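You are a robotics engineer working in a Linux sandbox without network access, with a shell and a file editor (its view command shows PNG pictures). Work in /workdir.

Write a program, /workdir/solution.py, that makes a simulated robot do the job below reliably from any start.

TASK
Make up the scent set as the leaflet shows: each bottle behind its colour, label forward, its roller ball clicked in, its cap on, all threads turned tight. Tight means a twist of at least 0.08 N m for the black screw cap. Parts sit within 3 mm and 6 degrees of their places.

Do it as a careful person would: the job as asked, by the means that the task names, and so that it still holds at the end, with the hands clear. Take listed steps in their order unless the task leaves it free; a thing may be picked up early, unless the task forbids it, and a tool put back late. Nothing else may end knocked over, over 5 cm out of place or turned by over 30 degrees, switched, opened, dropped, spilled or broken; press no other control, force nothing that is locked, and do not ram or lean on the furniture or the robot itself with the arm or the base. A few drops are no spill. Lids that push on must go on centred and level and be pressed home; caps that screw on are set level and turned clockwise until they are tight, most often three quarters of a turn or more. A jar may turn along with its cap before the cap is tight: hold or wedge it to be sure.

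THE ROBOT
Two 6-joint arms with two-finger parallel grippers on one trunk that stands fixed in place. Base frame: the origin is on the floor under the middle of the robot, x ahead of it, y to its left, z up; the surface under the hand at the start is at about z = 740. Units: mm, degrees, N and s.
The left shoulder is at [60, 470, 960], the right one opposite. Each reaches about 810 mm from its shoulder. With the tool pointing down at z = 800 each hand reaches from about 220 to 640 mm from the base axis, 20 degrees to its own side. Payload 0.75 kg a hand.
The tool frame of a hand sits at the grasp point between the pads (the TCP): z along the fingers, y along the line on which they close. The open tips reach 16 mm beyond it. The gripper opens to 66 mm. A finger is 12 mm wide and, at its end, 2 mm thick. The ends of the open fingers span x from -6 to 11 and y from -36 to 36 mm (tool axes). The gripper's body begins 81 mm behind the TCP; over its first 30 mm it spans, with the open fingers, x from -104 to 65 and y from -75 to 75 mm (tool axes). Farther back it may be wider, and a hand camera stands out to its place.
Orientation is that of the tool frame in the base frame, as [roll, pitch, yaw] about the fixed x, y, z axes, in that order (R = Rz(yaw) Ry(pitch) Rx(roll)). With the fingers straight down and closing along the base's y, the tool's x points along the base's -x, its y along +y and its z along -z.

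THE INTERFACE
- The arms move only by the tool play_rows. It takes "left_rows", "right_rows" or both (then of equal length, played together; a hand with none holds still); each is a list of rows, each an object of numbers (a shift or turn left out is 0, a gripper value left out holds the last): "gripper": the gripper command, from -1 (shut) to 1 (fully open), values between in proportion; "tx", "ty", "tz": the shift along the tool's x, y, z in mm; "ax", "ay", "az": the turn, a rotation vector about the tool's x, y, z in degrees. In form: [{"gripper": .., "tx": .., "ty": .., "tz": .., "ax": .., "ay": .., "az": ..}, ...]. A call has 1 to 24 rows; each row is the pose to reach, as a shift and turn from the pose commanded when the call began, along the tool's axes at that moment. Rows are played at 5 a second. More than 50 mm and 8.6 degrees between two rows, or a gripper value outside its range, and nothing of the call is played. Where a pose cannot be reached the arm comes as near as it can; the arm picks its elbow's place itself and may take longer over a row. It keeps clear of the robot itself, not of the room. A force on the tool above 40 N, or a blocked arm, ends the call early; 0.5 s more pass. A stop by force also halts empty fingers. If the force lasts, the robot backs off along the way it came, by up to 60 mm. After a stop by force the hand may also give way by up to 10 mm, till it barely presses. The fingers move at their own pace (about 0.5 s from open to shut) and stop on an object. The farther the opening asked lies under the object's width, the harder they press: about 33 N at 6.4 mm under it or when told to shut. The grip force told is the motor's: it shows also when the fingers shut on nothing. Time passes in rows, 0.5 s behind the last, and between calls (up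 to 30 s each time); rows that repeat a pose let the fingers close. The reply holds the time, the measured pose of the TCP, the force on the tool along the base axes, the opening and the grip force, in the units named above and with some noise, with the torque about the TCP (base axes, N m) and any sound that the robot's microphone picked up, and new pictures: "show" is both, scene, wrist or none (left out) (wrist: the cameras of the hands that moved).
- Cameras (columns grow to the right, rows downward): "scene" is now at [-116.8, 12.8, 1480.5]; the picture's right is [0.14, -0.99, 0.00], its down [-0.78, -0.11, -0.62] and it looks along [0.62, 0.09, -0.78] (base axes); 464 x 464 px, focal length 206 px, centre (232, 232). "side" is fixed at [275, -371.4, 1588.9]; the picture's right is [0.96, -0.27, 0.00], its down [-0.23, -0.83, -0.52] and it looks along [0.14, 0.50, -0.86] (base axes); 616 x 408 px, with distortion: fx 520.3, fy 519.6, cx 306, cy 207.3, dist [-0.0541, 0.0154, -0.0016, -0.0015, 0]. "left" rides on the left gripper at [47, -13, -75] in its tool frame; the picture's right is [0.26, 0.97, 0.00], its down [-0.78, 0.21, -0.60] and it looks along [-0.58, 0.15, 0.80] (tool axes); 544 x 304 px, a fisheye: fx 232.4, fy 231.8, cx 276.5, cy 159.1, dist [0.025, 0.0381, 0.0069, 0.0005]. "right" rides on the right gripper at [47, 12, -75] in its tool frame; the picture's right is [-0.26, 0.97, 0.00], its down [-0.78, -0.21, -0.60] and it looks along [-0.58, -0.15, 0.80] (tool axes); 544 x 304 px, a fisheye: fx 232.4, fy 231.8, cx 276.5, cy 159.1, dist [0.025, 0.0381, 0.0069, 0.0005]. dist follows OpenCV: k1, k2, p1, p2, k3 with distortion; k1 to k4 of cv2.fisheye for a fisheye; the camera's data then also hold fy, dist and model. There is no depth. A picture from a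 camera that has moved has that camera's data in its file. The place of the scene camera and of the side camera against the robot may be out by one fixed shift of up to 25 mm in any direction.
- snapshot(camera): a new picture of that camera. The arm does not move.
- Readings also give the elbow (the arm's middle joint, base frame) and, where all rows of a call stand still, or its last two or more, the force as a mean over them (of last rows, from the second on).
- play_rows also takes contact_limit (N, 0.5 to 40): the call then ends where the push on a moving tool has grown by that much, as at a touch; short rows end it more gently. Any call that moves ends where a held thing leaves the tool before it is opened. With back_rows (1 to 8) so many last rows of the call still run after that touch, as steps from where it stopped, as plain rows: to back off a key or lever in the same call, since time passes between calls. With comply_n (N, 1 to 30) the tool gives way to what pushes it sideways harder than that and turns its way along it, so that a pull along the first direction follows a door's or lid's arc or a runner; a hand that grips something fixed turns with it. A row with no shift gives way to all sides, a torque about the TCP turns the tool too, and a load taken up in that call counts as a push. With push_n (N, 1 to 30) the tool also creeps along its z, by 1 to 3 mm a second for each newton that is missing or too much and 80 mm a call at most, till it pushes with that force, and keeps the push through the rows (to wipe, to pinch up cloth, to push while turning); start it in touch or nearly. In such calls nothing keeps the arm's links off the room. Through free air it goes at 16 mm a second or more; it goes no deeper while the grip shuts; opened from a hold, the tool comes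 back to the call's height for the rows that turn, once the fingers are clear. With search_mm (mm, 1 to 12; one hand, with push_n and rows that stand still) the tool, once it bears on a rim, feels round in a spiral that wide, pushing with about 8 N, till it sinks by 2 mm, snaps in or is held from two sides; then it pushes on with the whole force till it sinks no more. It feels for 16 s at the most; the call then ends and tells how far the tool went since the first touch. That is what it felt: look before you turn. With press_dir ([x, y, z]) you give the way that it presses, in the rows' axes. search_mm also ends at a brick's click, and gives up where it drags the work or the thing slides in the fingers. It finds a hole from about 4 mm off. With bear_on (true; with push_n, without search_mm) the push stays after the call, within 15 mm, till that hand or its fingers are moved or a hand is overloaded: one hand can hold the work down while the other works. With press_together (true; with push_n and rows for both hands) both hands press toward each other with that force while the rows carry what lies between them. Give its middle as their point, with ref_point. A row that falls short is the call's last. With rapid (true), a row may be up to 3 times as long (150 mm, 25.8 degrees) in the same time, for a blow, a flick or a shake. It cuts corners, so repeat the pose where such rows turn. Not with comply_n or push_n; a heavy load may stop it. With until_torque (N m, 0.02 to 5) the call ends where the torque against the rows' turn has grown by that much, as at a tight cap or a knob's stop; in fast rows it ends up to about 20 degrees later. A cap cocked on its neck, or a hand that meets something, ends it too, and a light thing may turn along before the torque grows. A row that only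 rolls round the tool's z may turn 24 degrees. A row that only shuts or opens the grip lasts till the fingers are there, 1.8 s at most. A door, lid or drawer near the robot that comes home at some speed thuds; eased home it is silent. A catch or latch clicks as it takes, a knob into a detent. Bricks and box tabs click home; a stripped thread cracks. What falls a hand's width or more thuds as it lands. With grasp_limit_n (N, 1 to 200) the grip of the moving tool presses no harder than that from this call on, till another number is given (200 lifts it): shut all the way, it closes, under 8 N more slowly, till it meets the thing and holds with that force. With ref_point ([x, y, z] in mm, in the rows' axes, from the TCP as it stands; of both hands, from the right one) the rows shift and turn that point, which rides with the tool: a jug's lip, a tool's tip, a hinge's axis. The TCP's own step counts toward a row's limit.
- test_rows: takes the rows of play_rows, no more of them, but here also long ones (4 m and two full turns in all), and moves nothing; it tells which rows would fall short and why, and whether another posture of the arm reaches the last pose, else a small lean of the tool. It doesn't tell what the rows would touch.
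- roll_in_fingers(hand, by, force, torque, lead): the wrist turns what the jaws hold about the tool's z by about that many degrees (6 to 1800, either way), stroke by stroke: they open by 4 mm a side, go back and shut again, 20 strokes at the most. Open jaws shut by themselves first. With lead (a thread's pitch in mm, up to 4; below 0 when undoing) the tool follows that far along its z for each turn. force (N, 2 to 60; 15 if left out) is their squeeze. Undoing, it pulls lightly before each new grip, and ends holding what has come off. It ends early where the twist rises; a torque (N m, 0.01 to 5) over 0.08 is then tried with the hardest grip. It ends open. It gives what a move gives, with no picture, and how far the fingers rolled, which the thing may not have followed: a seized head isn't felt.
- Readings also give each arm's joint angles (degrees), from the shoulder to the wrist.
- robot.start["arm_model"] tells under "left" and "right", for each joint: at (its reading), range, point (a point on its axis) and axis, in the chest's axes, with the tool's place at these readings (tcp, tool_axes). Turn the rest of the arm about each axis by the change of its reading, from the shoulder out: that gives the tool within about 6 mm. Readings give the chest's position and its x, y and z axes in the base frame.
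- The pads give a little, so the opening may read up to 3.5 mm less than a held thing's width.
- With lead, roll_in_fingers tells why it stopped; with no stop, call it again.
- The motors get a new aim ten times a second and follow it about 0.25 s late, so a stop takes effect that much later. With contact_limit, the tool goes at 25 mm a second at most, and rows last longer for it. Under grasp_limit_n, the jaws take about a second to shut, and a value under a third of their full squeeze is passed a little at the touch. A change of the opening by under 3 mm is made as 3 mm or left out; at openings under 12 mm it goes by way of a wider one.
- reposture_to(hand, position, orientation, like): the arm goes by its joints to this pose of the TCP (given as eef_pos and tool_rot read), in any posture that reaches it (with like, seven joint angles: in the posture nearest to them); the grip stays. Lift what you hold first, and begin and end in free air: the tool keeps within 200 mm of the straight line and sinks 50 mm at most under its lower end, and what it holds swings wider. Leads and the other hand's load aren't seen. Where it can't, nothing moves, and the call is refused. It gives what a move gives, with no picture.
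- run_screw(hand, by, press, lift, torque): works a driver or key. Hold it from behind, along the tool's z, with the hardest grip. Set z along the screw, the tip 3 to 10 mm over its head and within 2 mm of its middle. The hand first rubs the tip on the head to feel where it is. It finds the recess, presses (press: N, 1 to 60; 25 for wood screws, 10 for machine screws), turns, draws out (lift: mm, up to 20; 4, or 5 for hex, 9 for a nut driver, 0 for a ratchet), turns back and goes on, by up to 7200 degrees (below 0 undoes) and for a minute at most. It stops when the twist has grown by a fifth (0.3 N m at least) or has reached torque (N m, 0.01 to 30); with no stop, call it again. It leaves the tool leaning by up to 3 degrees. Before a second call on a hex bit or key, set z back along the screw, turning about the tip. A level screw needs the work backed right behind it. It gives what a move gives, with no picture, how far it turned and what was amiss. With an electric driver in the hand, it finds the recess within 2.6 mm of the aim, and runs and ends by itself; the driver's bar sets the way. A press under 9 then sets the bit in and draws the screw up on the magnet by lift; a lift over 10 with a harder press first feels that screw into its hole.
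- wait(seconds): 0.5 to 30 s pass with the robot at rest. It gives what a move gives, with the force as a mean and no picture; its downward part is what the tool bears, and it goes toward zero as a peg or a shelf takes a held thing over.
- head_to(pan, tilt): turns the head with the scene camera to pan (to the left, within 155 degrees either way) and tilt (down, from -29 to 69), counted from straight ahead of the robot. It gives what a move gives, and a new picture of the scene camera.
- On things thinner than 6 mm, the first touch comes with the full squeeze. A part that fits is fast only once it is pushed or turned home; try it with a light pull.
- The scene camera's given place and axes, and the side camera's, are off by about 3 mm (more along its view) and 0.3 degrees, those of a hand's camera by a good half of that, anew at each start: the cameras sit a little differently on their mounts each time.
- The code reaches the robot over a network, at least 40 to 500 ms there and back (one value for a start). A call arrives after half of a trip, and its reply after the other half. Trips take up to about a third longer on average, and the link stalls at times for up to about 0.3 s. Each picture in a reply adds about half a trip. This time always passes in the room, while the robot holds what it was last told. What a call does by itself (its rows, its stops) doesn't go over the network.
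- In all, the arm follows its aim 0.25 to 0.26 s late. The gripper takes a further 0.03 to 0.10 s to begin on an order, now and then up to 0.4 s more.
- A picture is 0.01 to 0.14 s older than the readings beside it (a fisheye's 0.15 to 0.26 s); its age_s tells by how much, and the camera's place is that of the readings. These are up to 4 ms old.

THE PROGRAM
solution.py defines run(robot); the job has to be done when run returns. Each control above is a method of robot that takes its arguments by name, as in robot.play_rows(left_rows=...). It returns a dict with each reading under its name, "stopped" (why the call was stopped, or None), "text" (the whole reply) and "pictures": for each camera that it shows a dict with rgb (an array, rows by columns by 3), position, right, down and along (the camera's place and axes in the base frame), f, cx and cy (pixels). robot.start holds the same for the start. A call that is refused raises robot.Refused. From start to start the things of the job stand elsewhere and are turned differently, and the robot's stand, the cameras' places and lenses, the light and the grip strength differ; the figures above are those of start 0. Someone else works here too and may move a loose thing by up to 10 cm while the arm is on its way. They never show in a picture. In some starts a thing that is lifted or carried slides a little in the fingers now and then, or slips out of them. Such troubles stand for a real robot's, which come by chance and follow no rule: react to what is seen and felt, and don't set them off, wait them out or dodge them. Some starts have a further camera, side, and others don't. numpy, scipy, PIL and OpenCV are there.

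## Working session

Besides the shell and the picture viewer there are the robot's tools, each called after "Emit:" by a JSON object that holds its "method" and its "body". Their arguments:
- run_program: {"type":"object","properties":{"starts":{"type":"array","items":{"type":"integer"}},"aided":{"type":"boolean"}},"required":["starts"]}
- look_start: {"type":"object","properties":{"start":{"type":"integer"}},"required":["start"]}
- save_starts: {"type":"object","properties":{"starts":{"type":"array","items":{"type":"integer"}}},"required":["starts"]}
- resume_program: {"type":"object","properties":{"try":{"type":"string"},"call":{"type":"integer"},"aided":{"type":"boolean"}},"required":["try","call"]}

Start 0 reads:
time: 0.0
left_eef_pos: [315.6, 159.1, 1059.9]
left_tool_rot: [179.3, -0.5, 179.8]
left_wrist_force: [0.2, -0.2, 0.7]
left_wrist_torque: [0.04, 0.05, -0.03]
left_width: 66.0
left_grasp_force: 0.0
left_joint angles: [50.6, 9.0, 0.0, 78.5, 0.0, 93.4, 50.4]
left_elbow: [126.8, 387.9, 1247.0]
right_eef_pos: [313.4, -161.8, 1061.9]
right_tool_rot: [-179.3, -0.6, -179.8]
right_wrist_force: [-0.8, 0.6, 0.3]
right_wrist_torque: [0.0, -0.02, 0.01]
right_width: 66.0
right_grasp_force: 0.1
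right_joint angles: [50.6, 8.4, 0.0, 79.1, 0.1, 93.5, 50.3]
right_elbow: [125.1, -390.9, 1248.2]
chest position: [-0.1, 0.0, 959.9]
chest axes: [[1.0, -0.0003, 0.0], [0.0003, 1.0, 0.0], [0.0, 0.0, 1.0]]
head pan, tilt: [8.1, 51.5]
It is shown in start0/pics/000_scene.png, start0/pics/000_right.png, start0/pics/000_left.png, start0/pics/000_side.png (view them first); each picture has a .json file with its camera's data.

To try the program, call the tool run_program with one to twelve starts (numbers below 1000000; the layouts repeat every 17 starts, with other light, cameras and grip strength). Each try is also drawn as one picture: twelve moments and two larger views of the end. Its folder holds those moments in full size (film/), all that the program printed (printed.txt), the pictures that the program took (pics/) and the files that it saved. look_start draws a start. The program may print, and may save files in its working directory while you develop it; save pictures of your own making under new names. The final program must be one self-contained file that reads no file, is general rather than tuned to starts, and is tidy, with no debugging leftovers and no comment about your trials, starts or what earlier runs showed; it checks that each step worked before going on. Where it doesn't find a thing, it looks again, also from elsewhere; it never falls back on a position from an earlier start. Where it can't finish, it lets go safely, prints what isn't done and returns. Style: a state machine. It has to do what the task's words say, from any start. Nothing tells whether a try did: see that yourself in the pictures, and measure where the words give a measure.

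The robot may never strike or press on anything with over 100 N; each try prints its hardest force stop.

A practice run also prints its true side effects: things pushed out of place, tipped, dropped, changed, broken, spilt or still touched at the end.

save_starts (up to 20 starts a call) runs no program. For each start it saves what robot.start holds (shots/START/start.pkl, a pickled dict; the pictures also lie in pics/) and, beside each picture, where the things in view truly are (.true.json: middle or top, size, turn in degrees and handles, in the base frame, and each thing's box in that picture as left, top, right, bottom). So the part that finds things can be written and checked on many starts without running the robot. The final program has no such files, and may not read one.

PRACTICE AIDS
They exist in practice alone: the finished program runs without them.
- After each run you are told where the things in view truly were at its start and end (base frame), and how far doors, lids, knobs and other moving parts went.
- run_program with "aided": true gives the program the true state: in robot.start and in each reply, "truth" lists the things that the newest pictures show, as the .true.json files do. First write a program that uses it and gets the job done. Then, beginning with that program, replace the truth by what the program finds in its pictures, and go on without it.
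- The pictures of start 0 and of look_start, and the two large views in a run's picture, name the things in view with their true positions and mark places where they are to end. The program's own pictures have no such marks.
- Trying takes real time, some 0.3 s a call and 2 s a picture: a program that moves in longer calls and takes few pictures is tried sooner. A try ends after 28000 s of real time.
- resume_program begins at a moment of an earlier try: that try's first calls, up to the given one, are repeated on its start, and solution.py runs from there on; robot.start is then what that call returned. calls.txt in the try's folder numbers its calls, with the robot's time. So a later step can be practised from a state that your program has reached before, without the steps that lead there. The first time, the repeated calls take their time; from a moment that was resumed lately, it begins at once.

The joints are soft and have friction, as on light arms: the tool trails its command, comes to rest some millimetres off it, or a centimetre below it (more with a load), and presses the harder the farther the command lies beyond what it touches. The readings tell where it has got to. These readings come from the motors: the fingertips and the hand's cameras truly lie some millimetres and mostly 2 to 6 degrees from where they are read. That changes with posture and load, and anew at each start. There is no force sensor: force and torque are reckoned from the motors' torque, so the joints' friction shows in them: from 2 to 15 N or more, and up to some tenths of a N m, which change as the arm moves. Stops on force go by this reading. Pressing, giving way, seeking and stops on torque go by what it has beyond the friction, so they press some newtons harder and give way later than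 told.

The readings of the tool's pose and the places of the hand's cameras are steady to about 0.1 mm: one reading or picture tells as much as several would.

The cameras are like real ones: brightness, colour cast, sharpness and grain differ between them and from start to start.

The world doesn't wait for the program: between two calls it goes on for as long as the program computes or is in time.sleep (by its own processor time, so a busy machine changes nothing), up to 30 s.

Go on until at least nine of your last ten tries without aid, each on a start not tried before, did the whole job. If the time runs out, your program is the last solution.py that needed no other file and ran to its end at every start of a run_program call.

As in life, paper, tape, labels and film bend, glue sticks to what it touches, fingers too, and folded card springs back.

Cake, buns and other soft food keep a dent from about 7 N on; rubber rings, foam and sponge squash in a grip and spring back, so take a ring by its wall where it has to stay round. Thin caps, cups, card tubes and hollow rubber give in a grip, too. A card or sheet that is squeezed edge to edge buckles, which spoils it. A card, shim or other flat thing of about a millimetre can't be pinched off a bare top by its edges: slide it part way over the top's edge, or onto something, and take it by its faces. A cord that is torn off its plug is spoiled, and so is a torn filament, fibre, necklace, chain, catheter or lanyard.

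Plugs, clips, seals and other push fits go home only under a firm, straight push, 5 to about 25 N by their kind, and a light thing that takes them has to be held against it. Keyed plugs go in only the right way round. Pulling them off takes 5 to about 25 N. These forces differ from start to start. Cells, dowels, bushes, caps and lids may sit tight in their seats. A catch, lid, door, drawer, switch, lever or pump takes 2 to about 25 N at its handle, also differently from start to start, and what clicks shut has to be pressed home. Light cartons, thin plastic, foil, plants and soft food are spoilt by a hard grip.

```bash
cd /workdir; ls -laR . | head -50; cat start0/pics/*.json; nproc; python3 -V
```

```text
.:
total 16
drwxr-xr-x  4 agent agent 4096 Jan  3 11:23 .
drwxr-xr-x 22 root  root  4096 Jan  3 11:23 ..
drwxr-xr-x  2 agent agent 4096 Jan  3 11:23 pics
drwxr-xr-x  3 agent agent 4096 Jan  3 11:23 start0

./pics:
total 8
drwxr-xr-x 2 agent agent 4096 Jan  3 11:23 .
drwxr-xr-x 4 agent agent 4096 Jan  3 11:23 ..

./start0:
total 12
drwxr-xr-x 3 agent agent 4096 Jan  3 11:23 .
drwxr-xr-x 4 agent agent 4096 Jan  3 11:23 ..
drwxr-xr-x 2 agent agent 4096 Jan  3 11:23 pics

./start0/pics:
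total 1132
drwxr-xr-x 2 agent agent   4096 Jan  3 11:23 .
drwxr-xr-x 3 agent agent   4096 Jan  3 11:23 ..
-rw-r--r-- 1 agent agent    270 Jan  1  1970 000_left.json
-rw-r--r-- 1 agent agent 230226 Jan  1  1970 000_left.png
-rw-r--r-- 1 agent agent    273 Jan  1  1970 000_right.json
-rw-r--r-- 1 agent agent 233844 Jan  1  1970 000_right.png
-rw-r--r-- 1 agent agent    195 Jan  1  1970 000_scene.json
-rw-r--r-- 1 agent agent 258916 Jan  1  1970 000_scene.png
-rw-r--r-- 1 agent agent    275 Jan  1  1970 000_side.json
-rw-r--r-- 1 agent agent 400938 Jan  1  1970 000_side.png
{"position": [269.1, 145.0, 1135.3], "right": [-0.2523, 0.9676, 0.0139], "down": [0.7821, 0.1954, 0.5918], "along": [0.5698, 0.1601, -0.8059], "f": 232.4, "cx": 276.5, "cy": 159.1, "fy": 231.8, "dist": [0.025, 0.0381, 0.0069, 0.0005], "model": "fisheye", "age_s": 0.199}{"position": [267.4, -149.2, 1137.7], "right": [0.2531, 0.9673, -0.0155], "down": [0.7826, -0.1953, 0.5911], "along": [0.5687, -0.1618, -0.8065], "f": 232.4, "cx": 276.5, "cy": 159.1, "fy": 231.8, "dist": [0.025, 0.0381, 0.0069, 0.0005], "model": "fisheye", "age_s": 0.231}{"position": [-116.8, 12.8, 1480.5], "right": [0.1403, -0.9901, 0.0], "down": [-0.7754, -0.1099, -0.6219], "along": [0.6157, 0.0873, -0.7831], "f": 206.4, "cx": 232.0, "cy": 232.0, "age_s": 0.02}{"position": [275.0, -371.4, 1588.9], "right": [0.9636, -0.2674, 0.0], "down": [-0.229, -0.8253, -0.5161], "along": [0.138, 0.4973, -0.8565], "f": 520.3, "cx": 306.0, "cy": 207.3, "fy": 519.6, "dist": [-0.0541, 0.0154, -0.0016, -0.0015, 0], "model": "radial", "age_s": 0.074}2
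Python 3.13.15
```

View /workdir/start0/pics/000_scene.png

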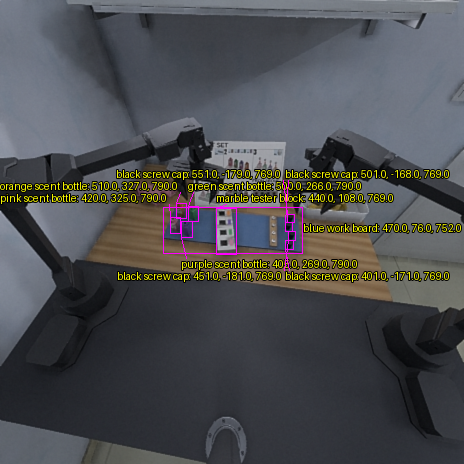

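View /workdir/start0/pics/000_right.png

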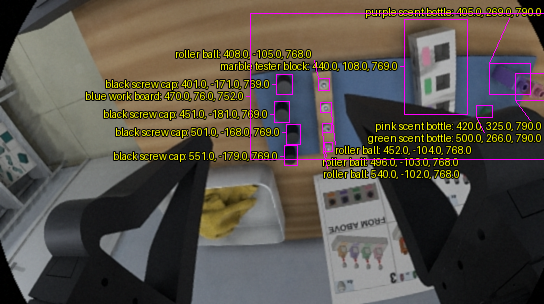

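View /workdir/start0/pics/000_left.png

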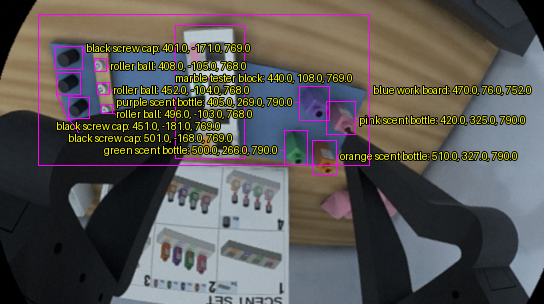

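View /workdir/start0/pics/000_side.png

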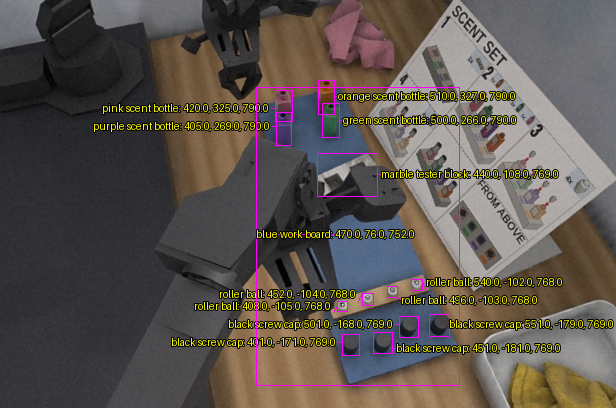

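Emit:
{"method": "save_starts", "body": {"starts": [0,1,2,3,4,5,6,7,8,9,10,11,12,13,14,15,16]}}

```text
shots/0: start.pkl, pics/000_scene.true.json, pics/000_right.true.json, pics/000_left.true.json, pics/000_side.true.json
shots/1: start.pkl, pics/000_scene.true.json, pics/000_right.true.json, pics/000_left.true.json, pics/000_side.true.json
shots/2: start.pkl, pics/000_scene.true.json, pics/000_right.true.json, pics/000_left.true.json, pics/000_side.true.json
shots/3: start.pkl, pics/000_scene.true.json, pics/000_right.true.json, pics/000_left.true.json, pics/000_side.true.json
shots/4: start.pkl, pics/000_scene.true.json, pics/000_right.true.json, pics/000_left.true.json, pics/000_side.true.json
shots/5: start.pkl, pics/000_scene.true.json, pics/000_right.true.json, pics/000_left.true.json, pics/000_side.true.json
shots/6: start.pkl, pics/000_scene.true.json, pics/000_right.true.json, pics/000_left.true.json, pics/000_side.true.json
shots/7: start.pkl, pics/000_scene.true.json, pics/000_right.true.json, pics/000_left.true.json, pics/000_side.true.json
shots/8: start.pkl, pics/000_scene.true.json, pics/000_right.true.json, pics/000_left.true.json, pics/000_side.true.json
shots/9: start.pkl, pics/000_scene.true.json, pics/000_right.true.json, pics/000_left.true.json, pics/000_side.true.json
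shots/10: start.pkl, pics/000_scene.true.json, pics/000_right.true.json, pics/000_left.true.json, pics/000_side.true.json
shots/11: start.pkl, pics/000_scene.true.json, pics/000_right.true.json, pics/000_left.true.json, pics/000_side.true.json
shots/12: start.pkl, pics/000_scene.true.json, pics/000_right.true.json, pics/000_left.true.json, pics/000_side.true.json
shots/13: start.pkl, pics/000_scene.true.json, pics/000_right.true.json, pics/000_left.true.json, pics/000_side.true.json
shots/14: start.pkl, pics/000_scene.true.json, pics/000_right.true.json, pics/000_left.true.json, pics/000_side.true.json
shots/15: start.pkl, pics/000_scene.true.json, pics/000_right.true.json, pics/000_left.true.json, pics/000_side.true.json
shots/16: start.pkl, pics/000_scene.true.json, pics/000_right.true.json, pics/000_left.true.json, pics/000_side.true.json
```

```bash
cd /workdir; ls shots/0 shots/0/pics; cat shots/0/pics/000_scene.true.json; echo; cat shots/0/pics/000_side.true.json; python3 -c "
import pickle
d=pickle.load(open('shots/0/start.pkl','rb'))
for k,v in d.items():
    if k!='pictures': print(k,repr(v))
for k,v in d['pictures'].items():
    print(k,{a:(b if a!='rgb' else b.shape) for a,b in v.items()})
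"; python3 -c "import cv2,scipy,numpy;print(cv2.__version__,scipy.__version__,numpy.__version__)"; pip list 2>/dev/null; free -g
```

```text
shots/0:
pics
start.pkl

shots/0/pics:
000_left.json
000_left.png
000_left.true.json
000_right.json
000_right.png
000_right.true.json
000_scene.json
000_scene.png
000_scene.true.json
000_side.json
000_side.png
000_side.true.json
{"time_s": 0.0, "things": [{"name": "marble tester block", "centre": [440.0, 108.0, 769.0], "size": [232.0, 72.0, 34.0], "yaw": 13.0, "tilt": 1, "foot_top_z": [750.0, 787.0], "box": [216, 208, 236, 254]}, {"name": "pink scent bottle", "centre": [420.0, 325.0, 790.0], "size": [28.0, 28.0, 75.0], "yaw": -96.0, "tilt": 0, "foot_top_z": [753.0, 828.0], "box": [170, 217, 180, 233]}, {"name": "green scent bottle", "centre": [500.0, 266.0, 790.0], "size": [28.0, 28.0, 75.0], "yaw": 153.0, "tilt": 0, "foot_top_z": [753.0, 828.0], "box": [188, 206, 198, 221]}, {"name": "purple scent bottle", "centre": [405.0, 269.0, 790.0], "size": [28.0, 28.0, 75.0], "yaw": 75.0, "tilt": 0, "foot_top_z": [753.0, 828.0], "box": [181, 221, 192, 237]}, {"name": "orange scent bottle", "centre": [510.0, 327.0, 790.0], "size": [28.0, 28.0, 75.0], "yaw": -93.0, "tilt": 0, "foot_top_z": [753.0, 828.0], "box": [176, 203, 186, 218]}, {"name": "roller ball", "centre": [408.0, -105.0, 768.0], "size": [16.0, 16.0, 24.0], "yaw": -89.0, "tilt": 0, "foot_top_z": [756.0, 780.0]}, {"name": "black screw cap", "centre": [401.0, -171.0, 769.0], "size": [25.0, 25.0, 33.0], "yaw": -89.0, "tilt": 0, "foot_top_z": [753.0, 786.0], "box": [285, 240, 293, 249]}, {"name": "roller ball", "centre": [452.0, -104.0, 768.0], "size": [16.0, 16.0, 24.0], "yaw": -89.0, "tilt": 0, "foot_top_z": [756.0, 780.0]}, {"name": "black screw cap", "centre": [451.0, -181.0, 769.0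], "size": [25.0, 25.0, 33.0], "yaw": -89.0, "tilt": 0, "foot_top_z": [753.0, 786.0], "box": [288, 231, 295, 240]}, {"name": "roller ball", "centre": [496.0, -103.0, 768.0], "size": [16.0, 16.0, 24.0], "yaw": -89.0, "tilt": 0, "foot_top_z": [756.0, 780.0]}, {"name": "black screw cap", "centre": [501.0, -168.0, 769.0], "size": [25.0, 25.0, 33.0], "yaw": -89.0, "tilt": 0, "foot_top_z": [753.0, 786.0], "box": [285, 222, 292, 231]}, {"name": "roller ball", "centre": [540.0, -102.0, 768.0], "size": [16.0, 16.0, 24.0], "yaw": -89.0, "tilt": 0, "foot_top_z": [756.0, 780.0]}, {"name": "black screw cap", "centre": [551.0, -179.0, 769.0], "size": [25.0, 25.0, 33.0], "yaw": -89.0, "tilt": 0, "foot_top_z": [753.0, 786.0], "box": [287, 214, 294, 222]}, {"name": "blue work board", "centre": [470.0, 76.0, 752.0], "size": [600.0, 190.0, 24.0], "yaw": -89.0, "tilt": 0, "foot_top_z": [740.0, 764.0], "box": [163, 207, 302, 253]}]}
{"time_s": 0.0, "things": [{"name": "marble tester block", "centre": [440.0, 108.0, 769.0], "size": [232.0, 72.0, 34.0], "yaw": 13.0, "tilt": 1, "foot_top_z": [750.0, 787.0], "box": [317, 153, 377, 196]}, {"name": "pink scent bottle", "centre": [420.0, 325.0, 790.0], "size": [28.0, 28.0, 75.0], "yaw": -96.0, "tilt": 0, "foot_top_z": [753.0, 828.0], "box": [275, 90, 292, 121]}, {"name": "green scent bottle", "centre": [500.0, 266.0, 790.0], "size": [28.0, 28.0, 75.0], "yaw": 153.0, "tilt": 0, "foot_top_z": [753.0, 828.0], "box": [322, 103, 339, 137]}, {"name": "purple scent bottle", "centre": [405.0, 269.0, 790.0], "size": [28.0, 28.0, 75.0], "yaw": 75.0, "tilt": 0, "foot_top_z": [753.0, 828.0], "box": [276, 112, 291, 145]}, {"name": "orange scent bottle", "centre": [510.0, 327.0, 790.0], "size": [28.0, 28.0, 75.0], "yaw": -93.0, "tilt": 0, "foot_top_z": [753.0, 828.0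], "box": [318, 80, 334, 114]}, {"name": "roller ball", "centre": [408.0, -105.0, 768.0], "size": [16.0, 16.0, 24.0], "yaw": -89.0, "tilt": 0, "foot_top_z": [756.0, 780.0], "box": [337, 301, 347, 311]}, {"name": "black screw cap", "centre": [401.0, -171.0, 769.0], "size": [25.0, 25.0, 33.0], "yaw": -89.0, "tilt": 0, "foot_top_z": [753.0, 786.0], "box": [342, 334, 359, 355]}, {"name": "roller ball", "centre": [452.0, -104.0, 768.0], "size": [16.0, 16.0, 24.0], "yaw": -89.0, "tilt": 0, "foot_top_z": [756.0, 780.0], "box": [362, 293, 373, 305]}, {"name": "black screw cap", "centre": [451.0, -181.0, 769.0], "size": [25.0, 25.0, 33.0], "yaw": -89.0, "tilt": 0, "foot_top_z": [753.0, 786.0], "box": [373, 332, 392, 353]}, {"name": "roller ball", "centre": [496.0, -103.0, 768.0], "size": [16.0, 16.0, 24.0], "yaw": -89.0, "tilt": 0, "foot_top_z": [756.0, 780.0], "box": [387, 286, 397, 297]}, {"name": "black screw cap", "centre": [501.0, -168.0, 769.0], "size": [25.0, 25.0, 33.0], "yaw": -89.0, "tilt": 0, "foot_top_z": [753.0, 786.0], "box": [399, 316, 418, 337]}, {"name": "roller ball", "centre": [540.0, -102.0, 768.0], "size": [16.0, 16.0, 24.0], "yaw": -89.0, "tilt": 0, "foot_top_z": [756.0, 780.0], "box": [411, 279, 422, 290]}, {"name": "black screw cap", "centre": [551.0, -179.0, 769.0], "size": [25.0, 25.0, 33.0], "yaw": -89.0, "tilt": 0, "foot_top_z": [753.0, 786.0], "box": [429, 314, 449, 336]}, {"name": "blue work board", "centre": [470.0, 76.0, 752.0], "size": [600.0, 190.0, 24.0], "yaw": -89.0, "tilt": 0, "foot_top_z": [740.0, 764.0], "box": [256, 87, 459, 385]}]}stopped None
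text 'time: 0.0\nleft_eef_pos: [315.6, 159.1, 1059.9]\nleft_tool_rot: [179.3, -0.5, 179.8]\nleft_wrist_force: [0.2, -0.2, 0.7]\nleft_wrist_torque: [0.04, 0.05, -0.03]\nleft_width: 66.0\nleft_grasp_force: 0.0\nleft_joint angles: [50.6, 9.0, 0.0, 78.5, 0.0, 93.4, 50.4]\nleft_elbow: [126.8, 387.9, 1247.0]\nright_eef_pos: [313.4, -161.8, 1061.9]\nright_tool_rot: [-179.3, -0.6, -179.8]\nright_wrist_force: [-0.8, 0.6, 0.3]\nright_wrist_torque: [0.0, -0.02, 0.01]\nright_width: 66.0\nright_grasp_force: 0.1\nright_joint angles: [50.6, 8.4, 0.0, 79.1, 0.1, 93.5, 50.3]\nright_elbow: [125.1, -390.9, 1248.2]\nchest position: [-0.1, 0.0, 959.9]\nchest axes: [[1.0, -0.0003, 0.0], [0.0003, 1.0, 0.0], [0.0, 0.0, 1.0]]\nhead pan, tilt: [8.1, 51.5]'
time 0.0
left_eef_pos [315.6, 159.1, 1059.9]
left_tool_rot [179.3, -0.5, 179.8]
left_wrist_force [0.2, -0.2, 0.7]
left_wrist_torque [0.04, 0.05, -0.03]
left_width 66.0
left_grasp_force 0.0
left_joint angles [50.6, 9.0, 0.0, 78.5, 0.0, 93.4, 50.4]
left_elbow [126.8, 387.9, 1247.0]
right_eef_pos [313.4, -161.8, 1061.9]
right_tool_rot [-179.3, -0.6, -179.8]
right_wrist_force [-0.8, 0.6, 0.3]
right_wrist_torque [0.0, -0.02, 0.01]
right_width 66.0
right_grasp_force 0.1
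right_joint angles [50.6, 8.4, 0.0, 79.1, 0.1, 93.5, 50.3]
right_elbow [125.1, -390.9, 1248.2]
chest position [-0.1, 0.0, 959.9]
chest axes [[1.0, -0.0003, 0.0], [0.0003, 1.0, 0.0], [0.0, 0.0, 1.0]]
head pan, tilt [8.1, 51.5]
arm_model {'left': {'at': [50.57, 9.02, 0.0, 78.54, -0.04, 93.38, 50.37], 'range': [[-175.0, 175.0], [-104.0, 70.0], [0.0, 0.0], [2.0, 178.0], [-175.0, 175.0], [-105.0, 126.0], [-175.0, 175.0]], 'point': [[60.0, 470.0, -48.0], [60.0, 470.0, 0.0], [60.0, 470.0, 0.0], [127.2, 388.2, 286.9], [254.1, 233.9, 295.5], [317.6, 156.7, 299.7], [316.5, 158.1, 195.0]], 'axis': [[0.0, 0.0, -1.0], [0.7724, 0.6351, 0.0], [0.0, 0.0, 0.0], [0.7724, 0.6351, 0.0], [-0.6345, 0.7717, -0.0426], [0.7724, 0.6351, 0.0007], [0.0099, -0.0131, 0.9999]], 'slides': [False, False, False, False, False, False, False], 'tcp': [315.7, 159.3, 100.0], 'tool_axes': [[-1.0, 0.0027, 0.0092], [0.0028, 0.9999, 0.0131], [-0.0091, 0.0131, -0.9999]]}, 'right': {'at': [50.58, 8.38, 0.0, 79.07, 0.07, 93.49, 50.32], 'range': [[-175.0, 175.0], [-104.0, 70.0], [0.0, 0.0], [2.0, 178.0], [-175.0, 175.0], [-105.0, 126.0], [-175.0, 175.0]], 'point': [[60.0, -470.0, -48.1], [60.0, -470.0, 0.0], [60.0, -470.0, 0.0], [125.2, -390.7, 288.1], [252.0, -236.4, 297.0], [315.5, -159.2, 301.5], [314.3, -160.5, 196.7]], 'axis': [[0.0, 0.0, 1.0], [-0.7725, 0.635, 0.0], [0.0, 0.0, 0.0], [-0.7725, 0.635, 0.0], [0.6344, 0.7717, 0.0445], [-0.7725, 0.635, 0.0012], [-0.0114, -0.0119, -0.9999]], 'slides': [False, False, False, False, False, False, False], 'tcp': [313.3, -161.6, 101.8], 'tool_axes': [[-0.9999, -0.0037, 0.0106], [-0.0039, 0.9999, -0.0119], [-0.0106, -0.0119, -0.9999]]}}
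scene {'position': array([-116.8,   12.8, 1480.5]), 'right': array([ 0.1403, -0.9901,  0.    ]), 'down': array([-0.7754, -0.1099, -0.6219]), 'along': array([ 0.6157,  0.0873, -0.7831]), 'f': 206.4, 'cx': 232.0, 'cy': 232.0, 'age_s': 0.02, 'rgb': (464, 464, 3)}
right {'position': array([ 267.4, -149.2, 1137.7]), 'right': array([ 0.2531,  0.9673, -0.0155]), 'down': array([ 0.7826, -0.1953,  0.5911]), 'along': array([ 0.5687, -0.1618, -0.8065]), 'f': 232.4, 'cx': 276.5, 'cy': 159.1, 'fy': 231.8, 'dist': array([0.025 , 0.0381, 0.0069, 0.0005]), 'model': 'fisheye', 'age_s': 0.231, 'rgb': (304, 544, 3)}
left {'position': array([ 269.1,  145. , 1135.3]), 'right': array([-0.2523,  0.9676,  0.0139]), 'down': array([0.7821, 0.1954, 0.5918]), 'along': array([ 0.5698,  0.1601, -0.8059]), 'f': 232.4, 'cx': 276.5, 'cy': 159.1, 'fy': 231.8, 'dist': array([0.025 , 0.0381, 0.0069, 0.0005]), 'model': 'fisheye', 'age_s': 0.199, 'rgb': (304, 544, 3)}
side {'position': array([ 275. , -371.4, 1588.9]), 'right': array([ 0.9636, -0.2674,  0.    ]), 'down': array([-0.229 , -0.8253, -0.5161]), 'along': array([ 0.138 ,  0.4973, -0.8565]), 'f': 520.3, 'cx': 306.0, 'cy': 207.3, 'fy': 519.6, 'dist': array([-0.0541,  0.0154, -0.0016, -0.0015,  0.    ]), 'model': 'radial', 'age_s': 0.074, 'rgb': (408, 616, 3)}
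4.12.0 1.16.1 2.3.5
               total        used        free      shared  buff/cache   available
Mem:               3           0           3           0           0           3
Swap:              0           0           0
```

```bash
cd /workdir; mkdir -p tools v; cat > tools/mont.py <<'E'
import sys,cv2,numpy as np
def mont(ims,cols,out,scale=1,labels=None):
    ims=[cv2.imread(i) if isinstance(i,str) else i for i in ims]
    if scale!=1: ims=[cv2.resize(i,None,fx=scale,fy=scale,interpolation=cv2.INTER_CUBIC if scale>1 else cv2.INTER_AREA) for i in ims]
    h=max(i.shape[0] for i in ims);w=max(i.shape[1] for i in ims)
    rows=(len(ims)+cols-1)//cols
    M=np.zeros((rows*h,cols*w,3),np.uint8)
    for k,i in enumerate(ims):
        r,c=divmod(k,cols);M[r*h:r*h+i.shape[0],c*w:c*w+i.shape[1]]=i
        if labels: cv2.putText(M,str(labels[k]),(c*w+3,r*h+14),0,0.5,(0,255,255),1)
    cv2.imwrite(out,M)
if __name__=='__main__':
    out,cols,scale=sys.argv[1],int(sys.argv[2]),float(sys.argv[3])
    mont(sys.argv[4:],cols,out,scale,[a.split('/')[-1] for a in sys.argv[4:]])
E
python3 -c "
import pickle,sys,cv2
sys.path.insert(0,'tools')
from mont import mont
ims=[];sc=[]
for s in range(17):
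    d=pickle.load(open(f'shots/{s}/start.pkl','rb'))
    ims.append(d['pictures']['side']['rgb'][:,:,::-1].copy())
    sc.append(d['pictures']['scene']['rgb'][:,:,::-1].copy())
    print(s,d['left_eef_pos'],d['right_eef_pos'],d['chest position'],d['head pan, tilt'],{k:(v['f'],v['rgb'].shape[:2],v['position'].tolist()) for k,v in d['pictures'].items()})
mont(ims[:9],3,'v/side_a.png',1,list(range(9)))
mont(ims[9:],3,'v/side_b.png',1,list(range(9,17)))
mont(sc[:12],4,'v/scene_a.png',1,list(range(12)))
cv2.imwrite('v/side0.png',cv2.resize(ims[0],None,fx=3,fy=3,interpolation=cv2.INTER_CUBIC))
"
```

```text
0 [315.6, 159.1, 1059.9] [313.4, -161.8, 1061.9] [-0.1, 0.0, 959.9] [8.1, 51.5] {'scene': (206.4, (464, 464), [-116.8, 12.8, 1480.5]), 'right': (232.4, (304, 544), [267.4, -149.2, 1137.7]), 'left': (232.4, (304, 544), [269.1, 145.0, 1135.3]), 'side': (520.3, (408, 616), [275.0, -371.4, 1588.9])}
1 [330.1, 124.7, 1045.8] [260.8, -124.2, 1080.6] [-0.1, 0.0, 960.0] [-3.3, 46.6] {'scene': (186.8, (464, 464), [-110.0, -5.5, 1488.5]), 'right': (232.4, (304, 544), [214.8, -111.2, 1156.2]), 'left': (232.4, (304, 544), [283.9, 110.1, 1121.2]), 'side': (494.4, (408, 616), [182.0, -542.7, 1457.0])}
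2 [321.9, 145.7, 1065.0] [322.1, -141.8, 1032.9] [-0.0, 0.0, 960.0] [-2.5, 51.1] {'scene': (228.6, (464, 464), [-115.4, -4.0, 1481.2]), 'right': (232.4, (304, 544), [276.4, -129.9, 1109.1]), 'left': (232.4, (304, 544), [275.4, 131.2, 1140.1]), 'side': (487.4, (408, 616), [271.3, -605.1, 1366.2])}
3 [435.6, 307.4, 1002.8] [338.0, -99.4, 1031.9] [0.2, -0.0, 960.1] [3.0, 45.8] {'scene': (214.4, (464, 464), [-109.0, 5.2, 1490.0]), 'right': (232.4, (304, 544), [292.2, -86.9, 1108.0]), 'left': (232.4, (304, 544), [389.4, 293.4, 1078.6]), 'side': (520.3, (408, 616), [236.2, -362.0, 1546.0])}
4 [268.9, 106.3, 1076.2] [322.6, -142.7, 1032.8] [-0.0, 0.1, 960.1] [8.8, 55.8] {'scene': (220.3, (464, 464), [-122.7, 13.0, 1473.9]), 'right': (232.4, (304, 544), [276.7, -130.4, 1108.8]), 'left': (232.4, (304, 544), [222.5, 91.6, 1151.3]), 'side': (444.9, (408, 616), [428.4, -401.9, 1558.2])}
5 [385.9, 157.2, 974.9] [363.7, -203.7, 999.5] [-0.2, -0.1, 959.9] [0.8, 58.3] {'scene': (235.3, (464, 464), [-125.3, 1.1, 1470.3]), 'right': (232.4, (304, 544), [318.0, -191.2, 1075.8]), 'left': (232.4, (304, 544), [339.7, 142.7, 1050.7]), 'side': (520.3, (408, 616), [434.9, -634.5, 1827.7])}
6 [371.8, 241.0, 1012.6] [338.6, -97.5, 1010.8] [-0.2, -0.1, 960.2] [3.3, 57.4] {'scene': (181.2, (464, 464), [-124.1, 4.8, 1471.6]), 'right': (232.4, (304, 544), [292.4, -84.6, 1086.9]), 'left': (232.4, (304, 544), [325.3, 227.1, 1088.0]), 'side': (520.3, (408, 616), [694.8, -750.0, 1620.9])}
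7 [323.7, 141.0, 1008.2] [337.0, -101.8, 1035.8] [-0.1, 0.1, 959.9] [7.8, 48.5] {'scene': (232.9, (464, 464), [-113.0, 12.9, 1485.4]), 'right': (232.4, (304, 544), [291.0, -89.4, 1111.8]), 'left': (232.4, (304, 544), [277.4, 126.8, 1083.5]), 'side': (460.6, (408, 616), [465.3, -445.3, 1505.3])}
8 [362.0, 207.8, 1036.4] [315.2, -159.4, 1048.8] [-0.0, 0.0, 960.0] [5.2, 48.9] {'scene': (184.5, (464, 464), [-113.0, 8.6, 1484.7]), 'right': (232.4, (304, 544), [269.1, -146.6, 1124.8]), 'left': (232.4, (304, 544), [316.1, 193.3, 1111.8]), 'side': (442.3, (408, 616), [608.7, -519.4, 1415.8])}
9 [319.1, 151.4, 1050.3] [269.8, -100.4, 1083.3] [0.1, 0.1, 959.9] [14.7, 55.2] {'scene': (177.5, (464, 464), [-123.7, 21.9, 1474.9]), 'right': (232.4, (304, 544), [223.9, -87.8, 1159.3]), 'left': (232.4, (304, 544), [272.8, 137.1, 1125.7]), 'side': (482.9, (408, 616), [274.6, -506.7, 1452.9])}
10 [279.8, 70.5, 1067.4] [391.4, -250.5, 996.8] [0.0, -0.0, 960.2] [-0.6, 58.4] {'scene': (229.3, (464, 464), [-125.4, -0.8, 1470.1]), 'right': (232.4, (304, 544), [345.6, -238.2, 1073.1]), 'left': (232.4, (304, 544), [233.1, 56.2, 1142.5]), 'side': (520.3, (408, 616), [-89.0, -430.3, 1322.1])}
11 [348.8, 46.8, 974.6] [386.7, -264.0, 1032.3] [-0.1, -0.1, 960.1] [4.6, 42.4] {'scene': (219.9, (464, 464), [-105.6, 8.1, 1495.8]), 'right': (232.4, (304, 544), [341.3, -252.0, 1108.6]), 'left': (232.4, (304, 544), [302.1, 32.4, 1049.8]), 'side': (455.8, (408, 616), [692.2, -607.8, 1336.2])}
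12 [323.7, 141.1, 1027.6] [322.1, -144.1, 1005.9] [-0.1, 0.1, 960.1] [17.4, 47.8] {'scene': (182.5, (464, 464), [-115.6, 28.7, 1486.7]), 'right': (232.4, (304, 544), [275.9, -131.7, 1081.9]), 'left': (232.4, (304, 544), [277.5, 126.3, 1102.7]), 'side': (444.9, (408, 616), [523.7, -353.8, 1559.8])}
13 [280.4, 67.4, 1047.9] [385.9, -252.6, 997.3] [-0.1, 0.1, 960.0] [-3.9, 55.8] {'scene': (173.7, (464, 464), [-121.8, -5.7, 1473.9]), 'right': (232.4, (304, 544), [340.1, -240.4, 1073.6]), 'left': (232.4, (304, 544), [233.8, 52.8, 1123.2]), 'side': (466.2, (408, 616), [160.7, 470.0, 1544.1])}
14 [337.9, 101.3, 1014.7] [324.5, -138.5, 1061.4] [0.1, 0.1, 960.0] [7.9, 56.1] {'scene': (237.2, (464, 464), [-123.0, 11.7, 1473.5]), 'right': (232.4, (304, 544), [278.5, -126.2, 1137.2]), 'left': (232.4, (304, 544), [291.5, 86.7, 1089.7]), 'side': (437.3, (408, 616), [710.4, -512.6, 1355.1])}
15 [368.8, 194.5, 1025.1] [346.3, -691.0, 974.0] [0.2, 0.2, 960.0] [16.3, 54.0] {'scene': (221.2, (464, 464), [-122.7, 24.7, 1476.7]), 'right': (232.4, (304, 544), [301.3, -680.5, 1051.0]), 'left': (232.4, (304, 544), [322.5, 180.6, 1100.4]), 'side': (520.3, (408, 616), [96.8, -303.6, 1879.3])}
16 [261.1, 125.1, 1076.0] [346.0, -66.9, 1002.9] [0.1, -0.0, 960.0] [12.5, 44.4] {'scene': (216.9, (464, 464), [-109.8, 21.6, 1492.3]), 'right': (232.4, (304, 544), [300.0, -54.3, 1078.8]), 'left': (232.4, (304, 544), [214.2, 110.5, 1151.0]), 'side': (437.0, (408, 616), [646.8, -432.7, 1431.5])}
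```

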